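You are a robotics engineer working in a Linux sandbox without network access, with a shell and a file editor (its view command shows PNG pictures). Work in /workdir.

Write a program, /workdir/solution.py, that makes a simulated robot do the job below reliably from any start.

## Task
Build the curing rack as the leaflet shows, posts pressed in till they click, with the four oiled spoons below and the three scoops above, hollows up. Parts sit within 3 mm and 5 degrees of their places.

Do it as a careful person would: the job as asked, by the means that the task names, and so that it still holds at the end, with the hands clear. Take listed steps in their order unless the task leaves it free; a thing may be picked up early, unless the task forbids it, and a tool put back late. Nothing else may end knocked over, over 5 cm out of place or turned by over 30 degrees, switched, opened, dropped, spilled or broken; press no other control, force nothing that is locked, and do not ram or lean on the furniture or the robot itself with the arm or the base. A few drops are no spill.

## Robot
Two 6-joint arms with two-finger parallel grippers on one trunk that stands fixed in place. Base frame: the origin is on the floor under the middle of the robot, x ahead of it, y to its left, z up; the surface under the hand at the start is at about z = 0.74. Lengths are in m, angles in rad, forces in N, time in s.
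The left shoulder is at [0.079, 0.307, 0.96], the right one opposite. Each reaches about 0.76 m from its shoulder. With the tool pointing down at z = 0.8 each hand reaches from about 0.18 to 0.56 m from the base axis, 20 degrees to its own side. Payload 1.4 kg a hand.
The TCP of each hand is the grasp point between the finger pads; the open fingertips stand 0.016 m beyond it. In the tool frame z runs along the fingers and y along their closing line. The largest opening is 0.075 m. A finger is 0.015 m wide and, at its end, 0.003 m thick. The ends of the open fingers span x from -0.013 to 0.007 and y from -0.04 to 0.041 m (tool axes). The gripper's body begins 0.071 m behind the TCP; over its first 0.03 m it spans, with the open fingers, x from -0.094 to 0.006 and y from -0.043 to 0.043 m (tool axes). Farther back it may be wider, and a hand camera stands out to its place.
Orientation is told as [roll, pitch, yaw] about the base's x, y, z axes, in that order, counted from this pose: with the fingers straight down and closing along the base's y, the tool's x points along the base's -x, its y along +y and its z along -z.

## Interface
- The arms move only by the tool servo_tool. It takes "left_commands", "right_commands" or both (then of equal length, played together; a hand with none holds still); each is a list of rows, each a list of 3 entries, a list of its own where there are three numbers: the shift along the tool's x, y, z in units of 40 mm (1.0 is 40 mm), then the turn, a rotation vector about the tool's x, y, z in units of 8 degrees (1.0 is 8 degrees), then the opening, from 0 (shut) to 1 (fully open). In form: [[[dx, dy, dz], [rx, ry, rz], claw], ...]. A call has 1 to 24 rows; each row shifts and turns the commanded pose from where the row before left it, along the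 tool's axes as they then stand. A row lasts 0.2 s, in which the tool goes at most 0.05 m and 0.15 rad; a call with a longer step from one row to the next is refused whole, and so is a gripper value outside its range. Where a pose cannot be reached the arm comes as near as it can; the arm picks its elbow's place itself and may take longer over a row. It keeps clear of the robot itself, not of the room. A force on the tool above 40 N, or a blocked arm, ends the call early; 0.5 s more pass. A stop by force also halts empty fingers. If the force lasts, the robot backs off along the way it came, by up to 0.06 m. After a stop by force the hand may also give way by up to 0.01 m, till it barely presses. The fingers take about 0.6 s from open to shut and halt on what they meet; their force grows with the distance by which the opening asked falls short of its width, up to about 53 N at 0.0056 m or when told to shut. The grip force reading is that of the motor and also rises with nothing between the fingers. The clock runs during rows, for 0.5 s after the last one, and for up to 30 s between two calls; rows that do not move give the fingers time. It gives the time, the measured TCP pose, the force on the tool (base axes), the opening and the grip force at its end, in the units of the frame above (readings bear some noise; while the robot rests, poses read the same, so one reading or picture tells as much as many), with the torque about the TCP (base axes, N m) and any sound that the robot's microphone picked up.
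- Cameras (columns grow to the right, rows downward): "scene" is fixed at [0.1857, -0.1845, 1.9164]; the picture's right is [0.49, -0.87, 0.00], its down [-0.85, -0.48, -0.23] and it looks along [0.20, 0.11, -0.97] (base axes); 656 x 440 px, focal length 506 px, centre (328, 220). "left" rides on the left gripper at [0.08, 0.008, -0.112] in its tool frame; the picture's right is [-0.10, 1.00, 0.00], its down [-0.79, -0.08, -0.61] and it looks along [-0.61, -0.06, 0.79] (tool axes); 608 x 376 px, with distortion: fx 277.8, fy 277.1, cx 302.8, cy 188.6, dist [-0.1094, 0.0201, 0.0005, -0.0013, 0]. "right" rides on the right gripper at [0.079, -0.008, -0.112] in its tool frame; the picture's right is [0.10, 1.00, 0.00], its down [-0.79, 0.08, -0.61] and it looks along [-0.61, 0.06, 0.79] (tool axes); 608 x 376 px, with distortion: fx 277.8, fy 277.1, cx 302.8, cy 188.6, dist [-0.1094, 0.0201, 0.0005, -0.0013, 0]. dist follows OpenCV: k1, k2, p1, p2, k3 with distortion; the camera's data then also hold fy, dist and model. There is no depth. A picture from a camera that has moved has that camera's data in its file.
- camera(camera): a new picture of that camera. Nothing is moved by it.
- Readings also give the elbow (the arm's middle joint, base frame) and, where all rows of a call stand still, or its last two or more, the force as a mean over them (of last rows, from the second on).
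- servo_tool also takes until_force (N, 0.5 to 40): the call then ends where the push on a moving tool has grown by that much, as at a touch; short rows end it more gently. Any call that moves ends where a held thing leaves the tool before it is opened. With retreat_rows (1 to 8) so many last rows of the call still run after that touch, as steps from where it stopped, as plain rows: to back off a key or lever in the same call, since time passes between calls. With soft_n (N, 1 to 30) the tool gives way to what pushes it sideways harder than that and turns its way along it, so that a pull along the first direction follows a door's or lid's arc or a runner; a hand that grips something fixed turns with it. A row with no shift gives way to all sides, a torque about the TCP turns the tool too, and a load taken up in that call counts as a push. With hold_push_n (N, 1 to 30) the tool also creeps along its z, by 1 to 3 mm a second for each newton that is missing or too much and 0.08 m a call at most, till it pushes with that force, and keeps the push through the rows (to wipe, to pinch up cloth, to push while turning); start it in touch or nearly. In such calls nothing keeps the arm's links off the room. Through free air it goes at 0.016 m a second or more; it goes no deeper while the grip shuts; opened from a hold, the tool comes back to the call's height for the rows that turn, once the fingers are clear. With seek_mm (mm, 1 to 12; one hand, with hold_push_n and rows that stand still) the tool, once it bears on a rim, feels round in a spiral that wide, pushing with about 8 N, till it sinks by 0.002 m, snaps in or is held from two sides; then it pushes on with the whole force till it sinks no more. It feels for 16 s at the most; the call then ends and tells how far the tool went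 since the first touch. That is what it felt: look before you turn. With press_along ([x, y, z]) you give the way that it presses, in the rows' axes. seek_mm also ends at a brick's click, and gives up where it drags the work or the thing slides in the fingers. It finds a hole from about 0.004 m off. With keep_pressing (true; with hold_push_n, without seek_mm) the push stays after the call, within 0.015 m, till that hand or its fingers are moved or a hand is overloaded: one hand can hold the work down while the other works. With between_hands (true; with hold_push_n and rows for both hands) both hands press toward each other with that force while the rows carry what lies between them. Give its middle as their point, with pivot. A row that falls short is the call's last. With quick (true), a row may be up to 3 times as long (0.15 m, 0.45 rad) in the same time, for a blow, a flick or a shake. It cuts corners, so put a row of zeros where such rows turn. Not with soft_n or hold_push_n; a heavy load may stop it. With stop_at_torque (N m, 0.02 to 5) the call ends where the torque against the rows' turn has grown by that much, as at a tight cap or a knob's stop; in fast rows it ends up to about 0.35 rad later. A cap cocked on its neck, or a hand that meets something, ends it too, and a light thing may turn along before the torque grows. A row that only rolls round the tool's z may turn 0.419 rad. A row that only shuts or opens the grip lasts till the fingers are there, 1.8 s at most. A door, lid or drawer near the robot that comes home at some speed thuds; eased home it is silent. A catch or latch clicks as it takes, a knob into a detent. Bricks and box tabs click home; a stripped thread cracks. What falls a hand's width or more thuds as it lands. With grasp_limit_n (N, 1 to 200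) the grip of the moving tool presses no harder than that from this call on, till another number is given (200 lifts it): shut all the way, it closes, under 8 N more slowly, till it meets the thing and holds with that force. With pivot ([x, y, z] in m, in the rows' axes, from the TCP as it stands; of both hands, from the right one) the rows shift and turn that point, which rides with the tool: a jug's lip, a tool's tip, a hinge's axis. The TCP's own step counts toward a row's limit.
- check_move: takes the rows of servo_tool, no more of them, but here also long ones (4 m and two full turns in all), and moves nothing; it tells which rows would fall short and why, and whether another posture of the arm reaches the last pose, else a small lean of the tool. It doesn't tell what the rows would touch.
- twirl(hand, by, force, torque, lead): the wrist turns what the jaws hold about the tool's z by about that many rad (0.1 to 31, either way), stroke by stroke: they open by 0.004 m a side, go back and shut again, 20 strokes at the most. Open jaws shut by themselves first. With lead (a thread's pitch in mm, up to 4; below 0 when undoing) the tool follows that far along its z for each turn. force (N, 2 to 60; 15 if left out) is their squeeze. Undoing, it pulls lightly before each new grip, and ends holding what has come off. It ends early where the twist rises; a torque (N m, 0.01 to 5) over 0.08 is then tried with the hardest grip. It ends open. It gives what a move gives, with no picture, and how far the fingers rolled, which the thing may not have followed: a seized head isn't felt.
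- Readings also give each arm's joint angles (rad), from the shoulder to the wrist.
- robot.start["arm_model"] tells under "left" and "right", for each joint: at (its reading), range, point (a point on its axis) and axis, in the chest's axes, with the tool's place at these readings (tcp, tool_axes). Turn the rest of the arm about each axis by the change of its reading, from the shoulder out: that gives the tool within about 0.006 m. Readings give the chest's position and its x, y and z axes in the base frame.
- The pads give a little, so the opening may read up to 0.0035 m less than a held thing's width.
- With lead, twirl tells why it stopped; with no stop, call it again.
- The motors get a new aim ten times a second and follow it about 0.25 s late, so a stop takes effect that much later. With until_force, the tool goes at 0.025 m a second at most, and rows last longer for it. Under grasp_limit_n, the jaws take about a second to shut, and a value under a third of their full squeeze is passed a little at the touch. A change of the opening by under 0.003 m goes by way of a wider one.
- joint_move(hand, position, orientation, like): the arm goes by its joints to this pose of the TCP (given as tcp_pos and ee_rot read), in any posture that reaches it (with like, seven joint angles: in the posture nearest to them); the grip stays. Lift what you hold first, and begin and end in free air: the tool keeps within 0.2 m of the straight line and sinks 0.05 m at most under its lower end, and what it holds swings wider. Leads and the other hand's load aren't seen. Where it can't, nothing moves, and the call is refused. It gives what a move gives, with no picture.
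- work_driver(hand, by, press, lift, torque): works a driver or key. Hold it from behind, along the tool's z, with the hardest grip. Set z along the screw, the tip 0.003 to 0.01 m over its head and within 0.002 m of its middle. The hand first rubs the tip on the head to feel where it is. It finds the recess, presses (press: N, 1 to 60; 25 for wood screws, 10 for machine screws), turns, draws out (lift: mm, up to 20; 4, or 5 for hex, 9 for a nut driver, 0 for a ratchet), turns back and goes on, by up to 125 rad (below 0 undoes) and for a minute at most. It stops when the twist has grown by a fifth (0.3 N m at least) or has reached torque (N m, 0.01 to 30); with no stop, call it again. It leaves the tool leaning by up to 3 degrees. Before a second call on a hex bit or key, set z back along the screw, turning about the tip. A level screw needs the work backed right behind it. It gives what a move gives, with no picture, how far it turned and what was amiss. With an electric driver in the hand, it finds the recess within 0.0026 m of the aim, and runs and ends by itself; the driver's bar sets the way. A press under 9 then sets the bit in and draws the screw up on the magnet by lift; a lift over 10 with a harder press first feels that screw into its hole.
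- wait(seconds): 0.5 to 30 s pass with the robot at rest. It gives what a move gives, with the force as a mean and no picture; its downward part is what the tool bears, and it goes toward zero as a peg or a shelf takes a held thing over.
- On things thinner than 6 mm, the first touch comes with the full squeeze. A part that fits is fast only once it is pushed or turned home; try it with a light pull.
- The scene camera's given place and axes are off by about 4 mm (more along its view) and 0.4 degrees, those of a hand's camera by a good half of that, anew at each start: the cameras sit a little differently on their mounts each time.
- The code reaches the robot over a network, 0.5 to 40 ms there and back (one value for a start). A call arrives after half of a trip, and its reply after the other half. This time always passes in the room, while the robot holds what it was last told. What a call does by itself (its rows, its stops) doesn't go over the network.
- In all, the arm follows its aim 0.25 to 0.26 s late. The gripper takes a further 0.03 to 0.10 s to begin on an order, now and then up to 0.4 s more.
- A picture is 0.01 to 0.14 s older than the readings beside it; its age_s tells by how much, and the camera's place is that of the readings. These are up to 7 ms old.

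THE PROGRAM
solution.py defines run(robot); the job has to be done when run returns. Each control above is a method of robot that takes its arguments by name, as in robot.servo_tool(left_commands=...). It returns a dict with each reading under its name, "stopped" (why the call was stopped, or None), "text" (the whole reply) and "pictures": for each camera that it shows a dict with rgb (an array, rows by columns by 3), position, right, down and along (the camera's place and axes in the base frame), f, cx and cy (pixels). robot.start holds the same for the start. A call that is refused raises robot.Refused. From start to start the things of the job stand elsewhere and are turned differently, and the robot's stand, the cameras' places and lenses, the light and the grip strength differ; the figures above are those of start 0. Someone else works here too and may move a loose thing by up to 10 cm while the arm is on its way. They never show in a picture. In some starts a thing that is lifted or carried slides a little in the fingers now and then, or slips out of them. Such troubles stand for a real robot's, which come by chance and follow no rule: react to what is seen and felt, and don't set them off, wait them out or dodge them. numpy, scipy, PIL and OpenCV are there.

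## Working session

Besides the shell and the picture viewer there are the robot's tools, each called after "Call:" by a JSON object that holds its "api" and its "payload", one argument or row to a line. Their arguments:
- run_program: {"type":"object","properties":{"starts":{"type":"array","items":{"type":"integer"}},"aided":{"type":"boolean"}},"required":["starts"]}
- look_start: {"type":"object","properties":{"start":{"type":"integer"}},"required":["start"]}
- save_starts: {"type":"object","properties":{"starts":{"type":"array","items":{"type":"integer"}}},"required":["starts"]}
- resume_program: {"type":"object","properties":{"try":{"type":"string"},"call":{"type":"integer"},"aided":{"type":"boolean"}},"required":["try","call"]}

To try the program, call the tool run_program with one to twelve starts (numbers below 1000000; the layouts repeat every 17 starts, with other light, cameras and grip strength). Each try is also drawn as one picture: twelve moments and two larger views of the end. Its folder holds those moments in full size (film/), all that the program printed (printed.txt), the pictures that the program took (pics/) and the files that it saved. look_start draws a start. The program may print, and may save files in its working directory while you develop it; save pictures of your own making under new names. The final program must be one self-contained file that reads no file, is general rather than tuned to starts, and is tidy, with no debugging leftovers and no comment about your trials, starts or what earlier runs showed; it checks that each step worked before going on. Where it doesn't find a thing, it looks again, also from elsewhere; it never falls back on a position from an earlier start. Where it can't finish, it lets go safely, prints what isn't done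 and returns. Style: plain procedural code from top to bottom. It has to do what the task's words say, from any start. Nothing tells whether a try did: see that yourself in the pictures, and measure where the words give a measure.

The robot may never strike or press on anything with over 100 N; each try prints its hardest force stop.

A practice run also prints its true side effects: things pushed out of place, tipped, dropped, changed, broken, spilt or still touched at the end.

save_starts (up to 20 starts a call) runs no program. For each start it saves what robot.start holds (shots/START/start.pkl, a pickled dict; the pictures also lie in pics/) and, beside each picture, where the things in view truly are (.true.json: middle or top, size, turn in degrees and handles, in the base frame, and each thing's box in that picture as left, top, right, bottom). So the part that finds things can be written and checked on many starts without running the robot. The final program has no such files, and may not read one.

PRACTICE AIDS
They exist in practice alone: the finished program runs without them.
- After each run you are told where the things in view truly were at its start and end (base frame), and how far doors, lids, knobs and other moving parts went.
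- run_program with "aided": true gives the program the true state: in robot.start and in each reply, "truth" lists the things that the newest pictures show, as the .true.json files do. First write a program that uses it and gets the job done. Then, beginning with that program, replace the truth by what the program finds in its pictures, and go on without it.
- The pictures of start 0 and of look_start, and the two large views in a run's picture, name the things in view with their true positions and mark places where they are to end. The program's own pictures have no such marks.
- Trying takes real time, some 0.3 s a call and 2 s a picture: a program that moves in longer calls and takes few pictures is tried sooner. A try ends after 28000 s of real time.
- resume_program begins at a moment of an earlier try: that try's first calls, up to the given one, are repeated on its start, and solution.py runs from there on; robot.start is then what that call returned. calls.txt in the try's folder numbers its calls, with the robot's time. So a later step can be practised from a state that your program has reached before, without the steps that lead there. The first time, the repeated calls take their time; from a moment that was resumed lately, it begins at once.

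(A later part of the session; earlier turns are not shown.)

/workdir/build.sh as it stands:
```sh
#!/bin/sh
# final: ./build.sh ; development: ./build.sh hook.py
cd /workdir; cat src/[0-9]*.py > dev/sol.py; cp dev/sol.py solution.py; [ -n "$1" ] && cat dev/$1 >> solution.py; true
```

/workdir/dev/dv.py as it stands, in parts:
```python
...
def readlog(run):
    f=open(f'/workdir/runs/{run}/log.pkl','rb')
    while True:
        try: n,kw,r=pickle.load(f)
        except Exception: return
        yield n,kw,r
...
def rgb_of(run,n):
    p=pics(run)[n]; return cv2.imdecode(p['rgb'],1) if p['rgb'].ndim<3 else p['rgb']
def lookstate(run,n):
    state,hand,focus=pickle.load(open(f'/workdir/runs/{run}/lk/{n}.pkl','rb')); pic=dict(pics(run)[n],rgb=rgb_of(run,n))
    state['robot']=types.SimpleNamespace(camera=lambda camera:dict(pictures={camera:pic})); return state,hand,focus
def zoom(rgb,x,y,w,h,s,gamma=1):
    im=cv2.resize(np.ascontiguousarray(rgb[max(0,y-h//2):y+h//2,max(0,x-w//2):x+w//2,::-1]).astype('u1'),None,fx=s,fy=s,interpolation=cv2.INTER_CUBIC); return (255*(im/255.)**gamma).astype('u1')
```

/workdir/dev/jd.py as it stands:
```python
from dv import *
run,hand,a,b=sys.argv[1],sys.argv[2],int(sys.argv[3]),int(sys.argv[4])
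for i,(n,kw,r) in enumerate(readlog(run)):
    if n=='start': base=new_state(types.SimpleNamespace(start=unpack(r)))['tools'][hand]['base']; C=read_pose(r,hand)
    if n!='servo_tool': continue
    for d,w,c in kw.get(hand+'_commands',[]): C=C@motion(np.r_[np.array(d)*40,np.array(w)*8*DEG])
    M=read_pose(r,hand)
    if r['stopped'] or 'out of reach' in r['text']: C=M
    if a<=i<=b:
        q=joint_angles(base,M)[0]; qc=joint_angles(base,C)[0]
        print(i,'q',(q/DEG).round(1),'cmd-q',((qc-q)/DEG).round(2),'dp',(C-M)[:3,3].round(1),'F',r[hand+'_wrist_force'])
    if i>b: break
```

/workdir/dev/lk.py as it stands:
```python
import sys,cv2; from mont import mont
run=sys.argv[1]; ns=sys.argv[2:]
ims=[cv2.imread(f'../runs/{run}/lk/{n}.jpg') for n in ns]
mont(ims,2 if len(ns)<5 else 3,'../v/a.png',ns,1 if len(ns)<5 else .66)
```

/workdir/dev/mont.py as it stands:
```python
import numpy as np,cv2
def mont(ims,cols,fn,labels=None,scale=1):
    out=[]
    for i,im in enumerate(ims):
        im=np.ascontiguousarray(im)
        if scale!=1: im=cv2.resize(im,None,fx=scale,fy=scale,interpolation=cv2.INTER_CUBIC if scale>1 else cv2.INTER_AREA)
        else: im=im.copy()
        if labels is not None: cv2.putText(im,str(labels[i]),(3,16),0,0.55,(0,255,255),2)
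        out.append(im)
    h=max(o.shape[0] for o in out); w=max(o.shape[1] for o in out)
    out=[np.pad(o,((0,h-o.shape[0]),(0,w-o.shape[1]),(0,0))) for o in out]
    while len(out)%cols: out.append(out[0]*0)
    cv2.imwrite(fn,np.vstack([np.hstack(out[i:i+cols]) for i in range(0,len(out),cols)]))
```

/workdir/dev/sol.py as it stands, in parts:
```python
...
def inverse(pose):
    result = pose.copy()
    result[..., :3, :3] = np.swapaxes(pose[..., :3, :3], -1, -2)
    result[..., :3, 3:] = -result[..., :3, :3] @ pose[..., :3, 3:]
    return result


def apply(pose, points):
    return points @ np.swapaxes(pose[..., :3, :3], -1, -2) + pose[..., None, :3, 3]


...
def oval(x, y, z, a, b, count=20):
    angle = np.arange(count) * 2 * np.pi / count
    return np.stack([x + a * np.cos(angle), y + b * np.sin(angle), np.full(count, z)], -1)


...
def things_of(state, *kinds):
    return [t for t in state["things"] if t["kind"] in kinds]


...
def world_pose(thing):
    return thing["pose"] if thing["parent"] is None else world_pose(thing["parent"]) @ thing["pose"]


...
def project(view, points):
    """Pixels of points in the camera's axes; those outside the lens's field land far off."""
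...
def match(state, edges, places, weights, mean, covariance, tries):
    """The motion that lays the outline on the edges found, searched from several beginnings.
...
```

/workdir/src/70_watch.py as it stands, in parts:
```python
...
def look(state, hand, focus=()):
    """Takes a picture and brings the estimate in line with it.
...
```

```bash
cd /workdir/dev; python jd.py 015_start63 right 238 257; python lk.py 015_start63 241 243 253 255
```

```text
238 q [  8.   60.8  46.3  70.1 -23.3  97. ] cmd-q [-0.18  1.06 -2.3   1.68 -1.19 -0.13] dp [1.  1.3 3.3] F [-4.8, -0.1, -2.4]
239 q [  7.9  60.7  46.4  70.1 -23.3  97. ] cmd-q [-0.14  0.89 -1.87  1.43 -1.2  -0.09] dp [0.5 1.6 2.9] F [8.5, 0.8, 0.2]
240 q [  8.   60.8  46.6  70.1 -23.4  97. ] cmd-q [-0.18  0.56 -1.34  1.   -1.18 -0.13] dp [0.6 1.2 3.3] F [9.9, 1.2, -1.0]
242 q [  7.9  60.6  49.1  67.7 -25.1  97. ] cmd-q [-0.1   1.1  -1.56  0.77  0.53 -0.07] dp [ 2.  -1.8 -3.5] F [3.8, 0.0, 4.2]
244 q [  7.8  60.9  46.7  69.7 -24.9  96.9] cmd-q [-0.22  0.87 -1.23  1.1  -0.51 -0.34] dp [-0.4 -0.9 -1.2] F [-12.5, -0.8, -1.4]
245 q [  7.7  60.9  45.1  71.8 -24.9  96.9] cmd-q [-0.19  0.67 -1.57  1.23 -0.52 -0.35] dp [ 0.6 -0.4  2.2] F [-5.9, 0.5, -3.3]
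247 q [  7.6  60.9  46.1  71.1 -24.9  96.8] cmd-q [-0.14  0.86 -1.22  0.45  0.16 -0.52] dp [ 1.8 -1.4 -2.2] F [-3.7, -0.2, 0.6]
248 q [  7.5  61.1  46.1  70.9 -24.9  96.6] cmd-q [-0.12  0.85 -0.99  0.26  0.14 -0.39] dp [ 1.6 -1.2 -3.2] F [-1.7, 1.7, 2.1]
249 q [  7.5  61.2  46.5  70.2 -24.8  96.7] cmd-q [-0.13  1.02 -1.23  0.52  0.06 -0.52] dp [ 1.2 -1.2 -3.4] F [-1.8, 0.6, 2.5]
251 q [  7.5  61.3  46.7  70.1 -24.9  96.6] cmd-q [-0.16  0.89 -1.31  0.54  0.13 -0.45] dp [ 1.8 -1.5 -2.1] F [1.7, 1.0, 1.0]
252 q [  7.4  61.3  46.8  70.  -24.9  96.6] cmd-q [-0.16  1.19 -1.94  1.04  0.11 -0.5 ] dp [ 1.9 -1.4 -1.8] F [-12.7, 0.0, -0.4]
254 q [  7.4  61.6  48.2  67.5 -26.6  96.4] cmd-q [-0.12  1.39 -1.21  0.83  1.82 -0.32] dp [  0.1  -5.2 -10.2] F [2.2, -0.4, 7.4]
256 q [  7.6  61.6  46.2  70.  -24.1  96.5] cmd-q [-0.09  0.61 -1.85  1.51 -0.14 -0.33] dp [ 0.6 -0.4  3.2] F [-1.4, -0.7, -3.5]
257 q [  7.5  61.5  45.   71.2 -24.1  96.5] cmd-q [-0.03  0.63 -1.87  1.62 -0.15 -0.32] dp [0.  0.1 3.1] F [14.2, 0.5, -1.8]
```

View /workdir/v/a.png

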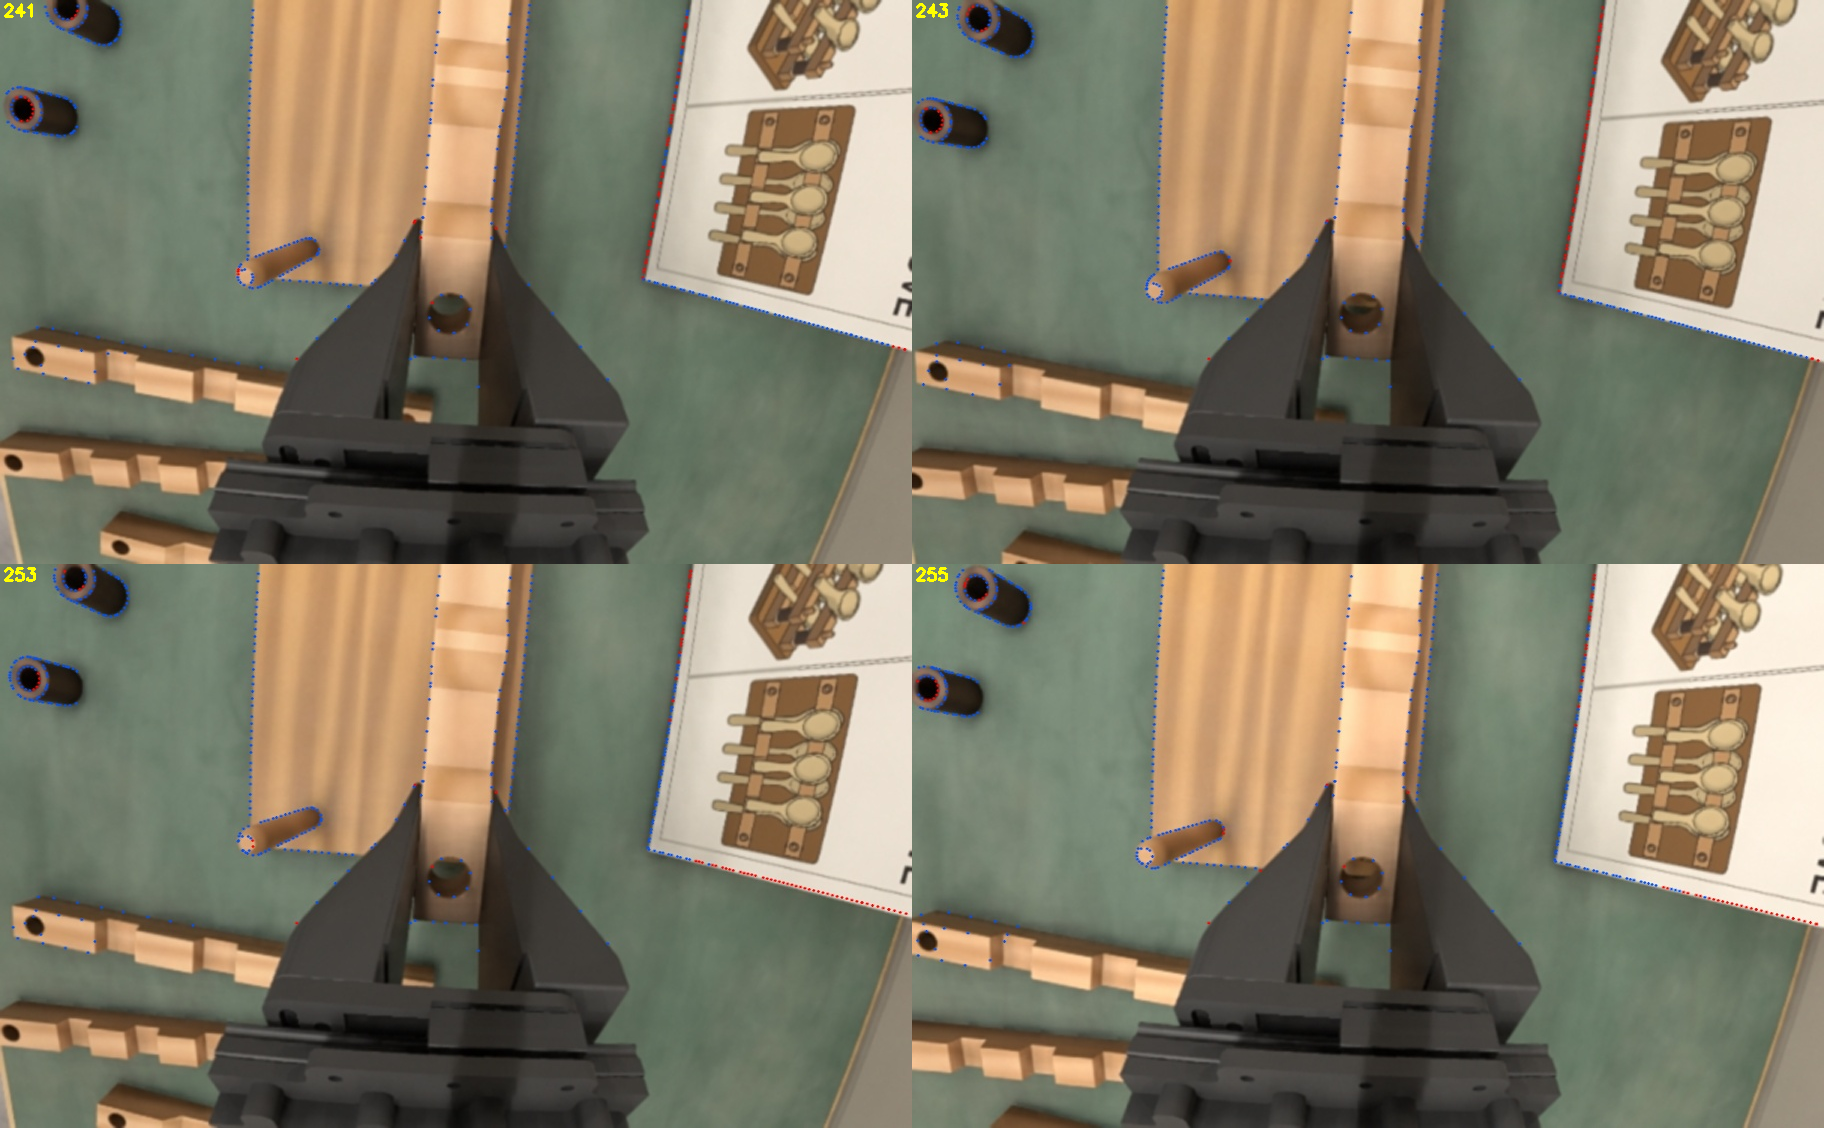

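```bash
cd /workdir/dev; python - <<'E'
from dv import *
run='015_start63'
ims=[];L=[]
for n in (241,243,253,255):
    r=rgb_of(run,n); ims.append(zoom(r,299,208,60,60,8,.6)); L.append(str(n))
for n in (241,243,253,255):
    r=rgb_of(run,n); ims.append(zoom(r,175,182,60,60,8,1)); L.append(str(n))
mont(ims,4,'../v/a.png',L,1)
E
```

```text
(no output)
```

View /workdir/v/a.png

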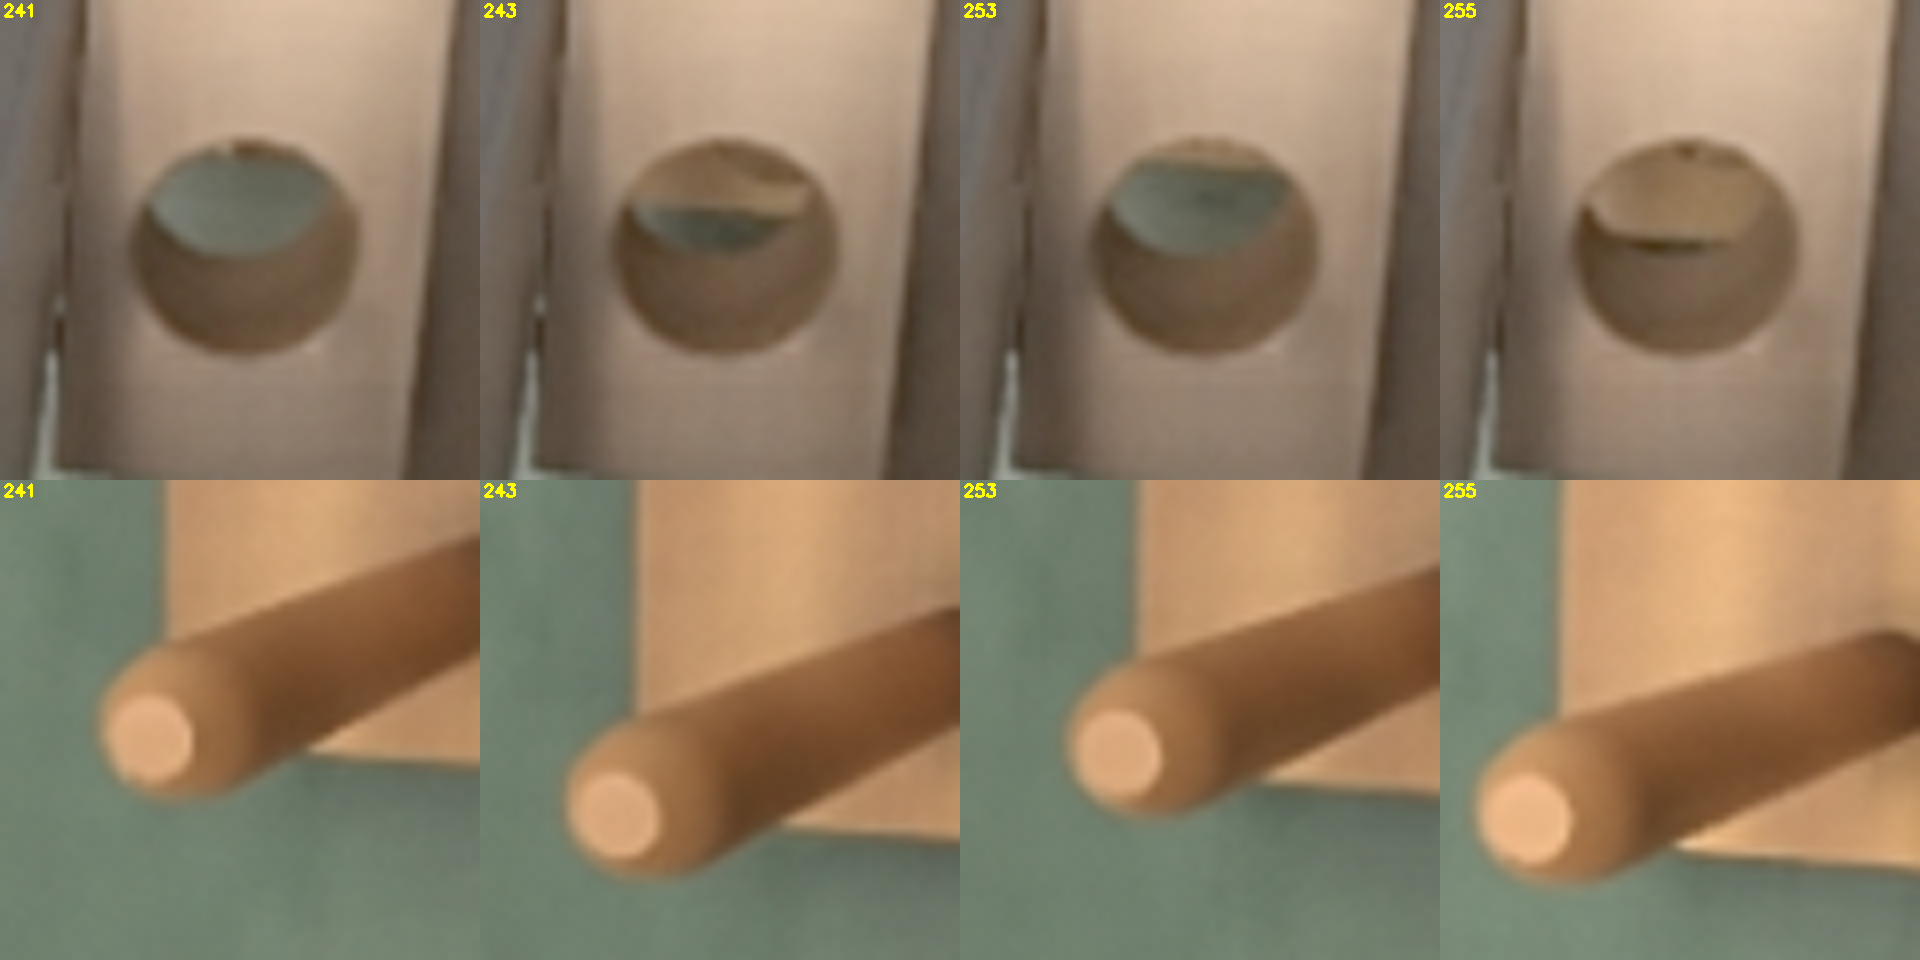

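```bash
cd /workdir/dev; ls ../runs/015_start63 | head -30; ls ../runs/015_start63/lk | grep jpg | sort -n | tr '\n' ' ' | cut -c1-900; python lk.py 015_start63 199 220 224 235; python ov.py 015_start63 | cut -c1-300
```

```text
calls.txt
ck1093.pkl
ck127.pkl
ck1428.pkl
ck167.pkl
ck199.pkl
ck220.pkl
ck36.pkl
ck508.pkl
ck71.pkl
ck791.pkl
film
film.png
lk
log.pkl
pics
printed.txt
solution.py
trace.txt
39.jpg 42.jpg 46.jpg 50.jpg 59.jpg 61.jpg 71.jpg 74.jpg 77.jpg 81.jpg 85.jpg 91.jpg 102.jpg 113.jpg 116.jpg 118.jpg 127.jpg 130.jpg 133.jpg 137.jpg 140.jpg 145.jpg 147.jpg 149.jpg 150.jpg 153.jpg 157.jpg 159.jpg 167.jpg 170.jpg 173.jpg 178.jpg 181.jpg 185.jpg 187.jpg 196.jpg 199.jpg 202.jpg 205.jpg 209.jpg 212.jpg 214.jpg 216.jpg 220.jpg 224.jpg 227.jpg 232.jpg 235.jpg 241.jpg 243.jpg 246.jpg 250.jpg 253.jpg 255.jpg 258.jpg 269.jpg 275.jpg 277.jpg 280.jpg 285.jpg 287.jpg 290.jpg 293.jpg 295.jpg 298.jpg 303.jpg 306.jpg 308.jpg 313.jpg 317.jpg 319.jpg 322.jpg 333.jpg 335.jpg 338.jpg 342.jpg 345.jpg 347.jpg 350.jpg 361.jpg 363.jpg 366.jpg 374.jpg 376.jpg 379.jpg 388.jpg 390.jpg 395.jpg 398.jpg 400.jpg 403.jpg 409.jpg 411.jpg 414.jpg 425.jpg 427.jpg 430.jpg 441.jpg 443.jpg 445.jpg 448.jpg 460.jpg 471.jpg 477.jpg 479.jpg 482.jpg 488.jpg 490.jpg 495.jpg 502.jpg 504.jpg 508.jpg 511.jpg 514.jpg 
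== 015_start63 SURVEY missing [] | 36 pos:r50 f10.2 snap [0.4 0.4]F | 71 pos:r30 f10.5 snap [0.6 0.5]F | 127 pos:r20 f10.9 f7.3 snap [1.1 0.9]F | 167 pos:r10 f7.3 snap [0.3 0.3]F 
 | 199 spobowcom:r20> f0.6 [0.6 0.4] | 220 spobowcom:r25 f88.4 f92.7 f92.5 f89.8 f89.6 f89.9 !engage !thread !put f86.8 f89.5 f91.6 f86.3 f87.9 f91.4 !engage !thread !put f91.6 f90.7 f88.3 f89.9 f91.8 f87.5 !engage !thread !put f5.3 [0.7 0.2] | 508 spobowcom:r25 f89.6 f88.0 f88.8 f92.6 f90.9 f93.6 !
```

View /workdir/v/a.png

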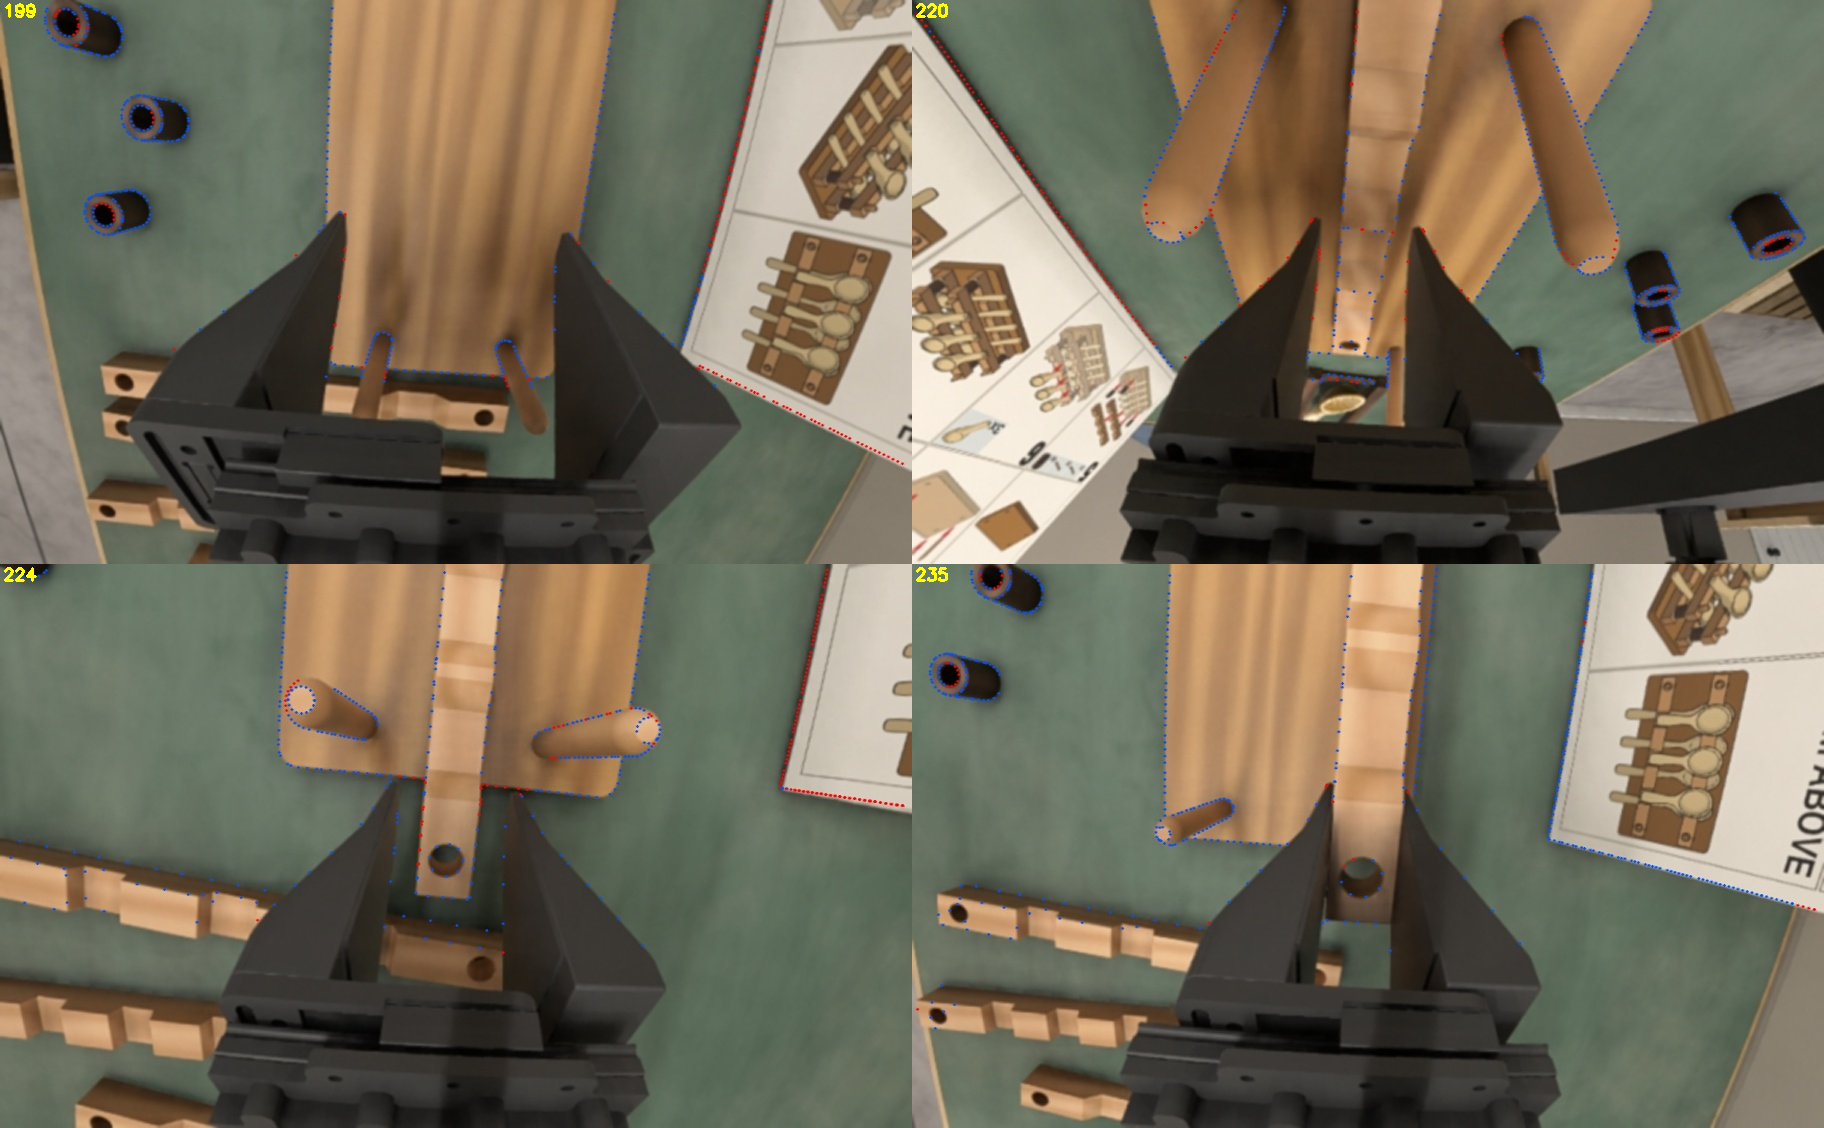

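```bash
cd /workdir/dev; ./../build.sh; python - <<'E'
from dv import *
run='015_start63'
ims=[];L=[]
for n in (241,243,255,277):
    state,hand,focus=lookstate(run,n); v=look(state,hand,focus); T=state['tools'][hand]; cam=world_pose(T['camera'])
    im=zoom(v['rgb'].clip(0,255),299,198,100,100,8,.6)
    def dr(P,c):
        p=project(v,apply(inverse(cam),P)); p=(p-[249,148]+.5)*8-.5; cv2.polylines(im,[p.round().astype('i4')],True,c,1,cv2.LINE_AA)
    for t in things_of(state,'post'):
        W=world_pose(t); print(n,(inverse(state['board']['pose'])@W)[:3,3],end=' ')
        dr(apply(W,oval(0,0,100,3,3)),(0,0,255)); dr(apply(W,oval(0,0,93,6,6)),(0,0,255)); dr(apply(W,oval(0,0,13,6,6)),(0,255,255))
    W=world_pose(T['held']); print(cam[:3,3],W[:3,3])
    for u in(-122,122):
        for z in(0,22): dr(apply(W,oval(u,0,z,6.7,6.7)),(255,0,0))
    ims.append(im); L.append(str(n))
mont(ims,2,'../v/a.png',L,1)
E
```

```text
241 [122.01 -39.14   4.79] 241 [122.05  39.16   5.13] 241 [-122.06   39.13    4.59] 241 [-122.31  -39.09    4.86] [ 554.   -114.82  259.99] [561.69 -30.34 108.5 ]
243 [122.02 -39.15   4.8 ] 243 [122.05  39.16   5.14] 243 [-122.06   39.13    4.59] 243 [-122.31  -39.09    4.86] [ 552.74 -115.34  255.57] [560.29 -26.07 106.36]
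255 [122.05 -39.18   4.85] 255 [122.05  39.15   5.16] 255 [-122.06   39.13    4.6 ] 255 [-122.31  -39.09    4.87] [ 555.33 -119.96  255.2 ] [563.22 -26.22 108.85]
277 [122.07 -39.22   4.86] 277 [122.06  39.14   5.18] 277 [-122.06   39.13    4.6 ] 277 [-122.31  -39.09    4.87] [ 554.45 -117.77  255.84] [560.3  -25.34 109.04]
```

View /workdir/v/a.png

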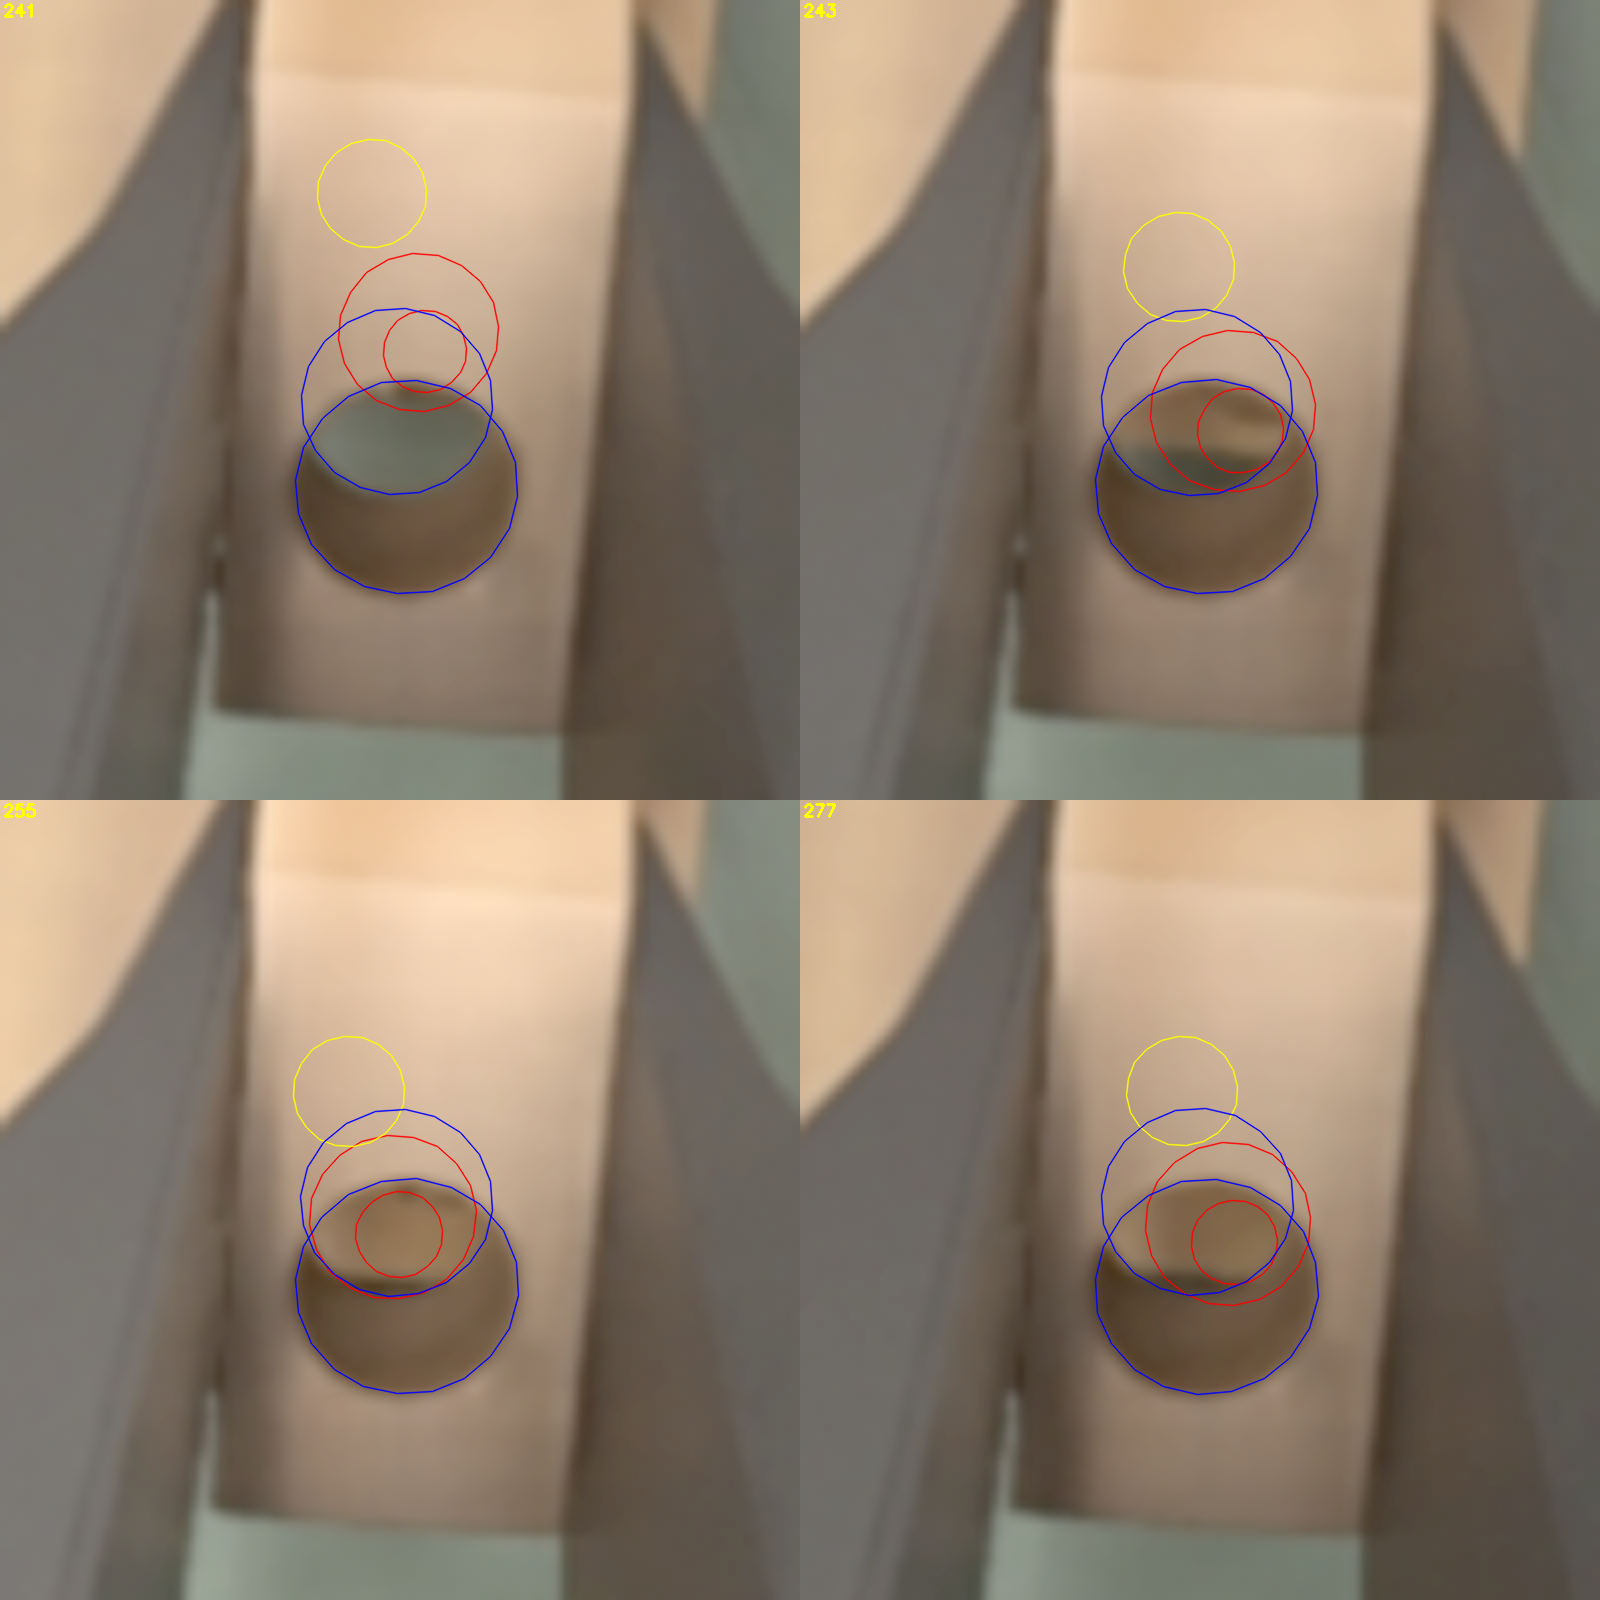

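```bash
cd /workdir/dev; python - <<'E'
from dv import *
for i,(n,kw,r) in enumerate(readlog('015_start63')):
    if i in (220,224,235,240,241,242,243,253,254,255,276,277):
        print(i,n,[(t['name'][-9:],[round(x*1000) for x in t['centre']],t['yaw'],t['tilt']) for t in r.get('truth',[]) if 'post' in t['name'] or 'spoon bowl' in t['name'] or 'board' in t['name']])
    if i==243: print([t for t in r['truth'] if 'spoon bowl' in t['name']])
    if i>280: break
E
```

```text
220 camera [('rip board', [516, -23, 749], -89.0, 0), ('bowl comb', [517, -73, 769], 92.0, 0)]
224 camera [('rip board', [516, -23, 749], -89.0, 0), ('bowl comb', [517, -73, 769], 92.0, 0)]
235 camera [('rip board', [516, -23, 749], -89.0, 0), ('bowl comb', [557, -23, 870], 91.0, 0)]
240 servo_tool [('rip board', [516, -23, 749], -89.0, 0), ('bowl comb', [555, -23, 861], 91.0, 1)]
241 camera [('rip board', [516, -23, 749], -89.0, 0), ('bowl comb', [555, -23, 861], 91.0, 1)]
242 servo_tool [('rip board', [516, -23, 749], -89.0, 0), ('bowl comb', [554, -19, 860], 91.0, 2)]
243 camera [('rip board', [516, -23, 749], -89.0, 0), ('bowl comb', [554, -19, 860], 91.0, 2)]
[{'name': 'spoon bowl comb', 'centre': [0.554, -0.019, 0.86], 'size': [0.275, 0.022, 0.022], 'yaw': 91.0, 'tilt': 2, 'foot_top_z': [0.843, 0.876]}]
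253 camera [('rip board', [516, -23, 749], -89.0, 0), ('bowl comb', [554, -22, 863], 91.0, 2)]
254 servo_tool [('rip board', [516, -23, 749], -89.0, 0), ('bowl comb', [556, -19, 862], 92.0, 4)]
255 camera [('rip board', [516, -23, 749], -89.0, 0), ('bowl comb', [556, -19, 862], 92.0, 4)]
276 servo_tool [('rip board', [516, -23, 749], -89.0, 0), ('bowl comb', [554, -19, 862], 92.0, 3)]
277 camera [('rip board', [516, -23, 749], -89.0, 0), ('bowl comb', [554, -19, 862], 92.0, 3)]
```

```bash
cd /workdir/dev; python - <<'E'
from dv import *
run='015_start63'
import re
ns=[int(re.match(r'\[(\d+)',l)[1]) for l in open(f'../runs/{run}/trace.txt') if 'feel' in l and 'of 87' in l][:20]
TT={i:[t for t in r.get('truth',[]) if 'spoon bowl' in t['name']] for i,(n,kw,r) in enumerate(readlog(run)) if i in ns}
ims=[];L=[]
for n in ns:
    state,hand,focus=lookstate(run,n); v=look(state,hand,focus); T=state['tools'][hand]; cam=world_pose(T['camera'])
    im=zoom(v['rgb'].clip(0,255),299,203,46,46,8,.6)
    def dr(P,c):
        p=project(v,apply(inverse(cam),P)); p=(p-[276,180]+.5)*8-.5
        for q in p: cv2.circle(im,tuple(int(x) for x in q.round()),1,c,-1)
    for t in things_of(state,'post'):
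        W=world_pose(t); dr(apply(W,oval(0,0,100,3,3)),(0,0,255)); dr(apply(W,oval(0,0,93,6,6)),(0,0,255))
    t=TT[n][0]; ims.append(im); L.append(f"{n} {t['centre'][0]*1000:.0f} {t['centre'][1]*1000:.0f} t{t['tilt']} {t['foot_top_z'][0]*1000-740:.0f} {t['foot_top_z'][1]*1000-762:.0f}")
mont(ims,5,'../v/a.png',L,1)
E
```

```text
(no output)
```

View /workdir/v/a.png

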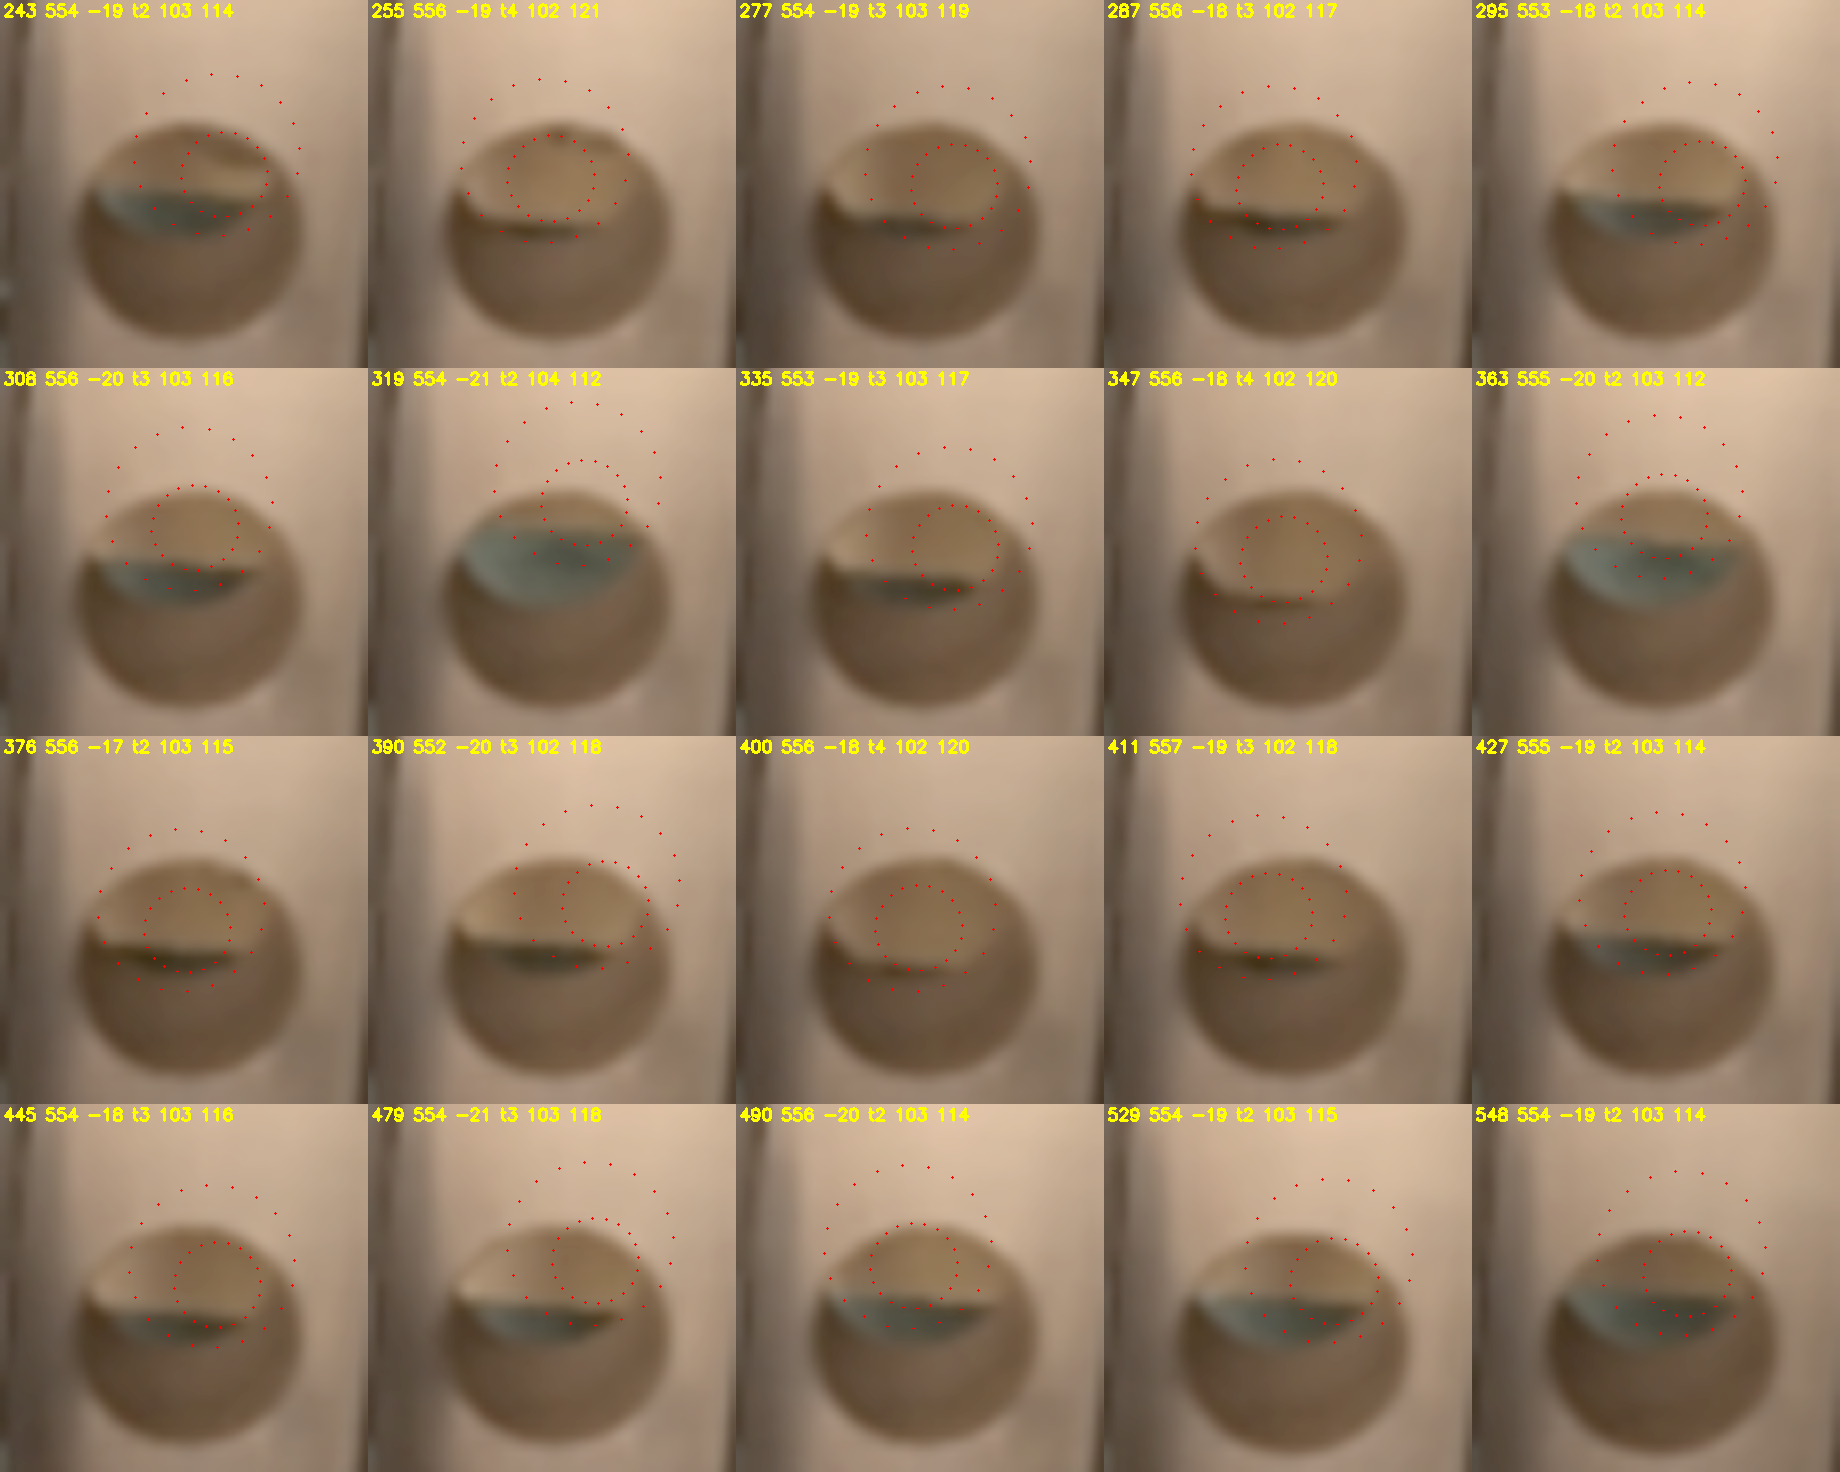

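```bash
cd /workdir/dev; ls ../runs/015_start63/film | head -20; python lk.py 015_start63 232 495 508 511; cat ../runs/015_start63/printed.txt | head -30
```

```text
00_0s.png
01_54s.png
02_141s.png
03_227s.png
04_352s.png
05_539s.png
06_820s.png
07_1009s.png
08_1242s.png
09_1531s.png
10_1881s.png
11_2301s.png
n _
    r = f(state, hand, pose, *a, **k); T = state['tools'][hand]
  File "solution.py", line 1548, in slide
    return drive(state, hand, postures[min(1, len(postures) - 1):], pace, free, **options)
  File "solution.py", line 1520, in drive
    return call(state, hand, rows + [STILL + [tool["claw"]]], **options)
  File "solution.py", line 1485, in call
    reply = state["robot"].servo_tool(**{hand + "_commands": rows[i:i + 24]}, **options)
  File "solution.py", line 2219, in f
    if _N['t'] > _CAP: raise TimeoutError('cap')
                       ^^^^^^^^^^^^^^^^^^^^^^^^^
TimeoutError: cap

cpu 298 calls 1757 looks 391
```

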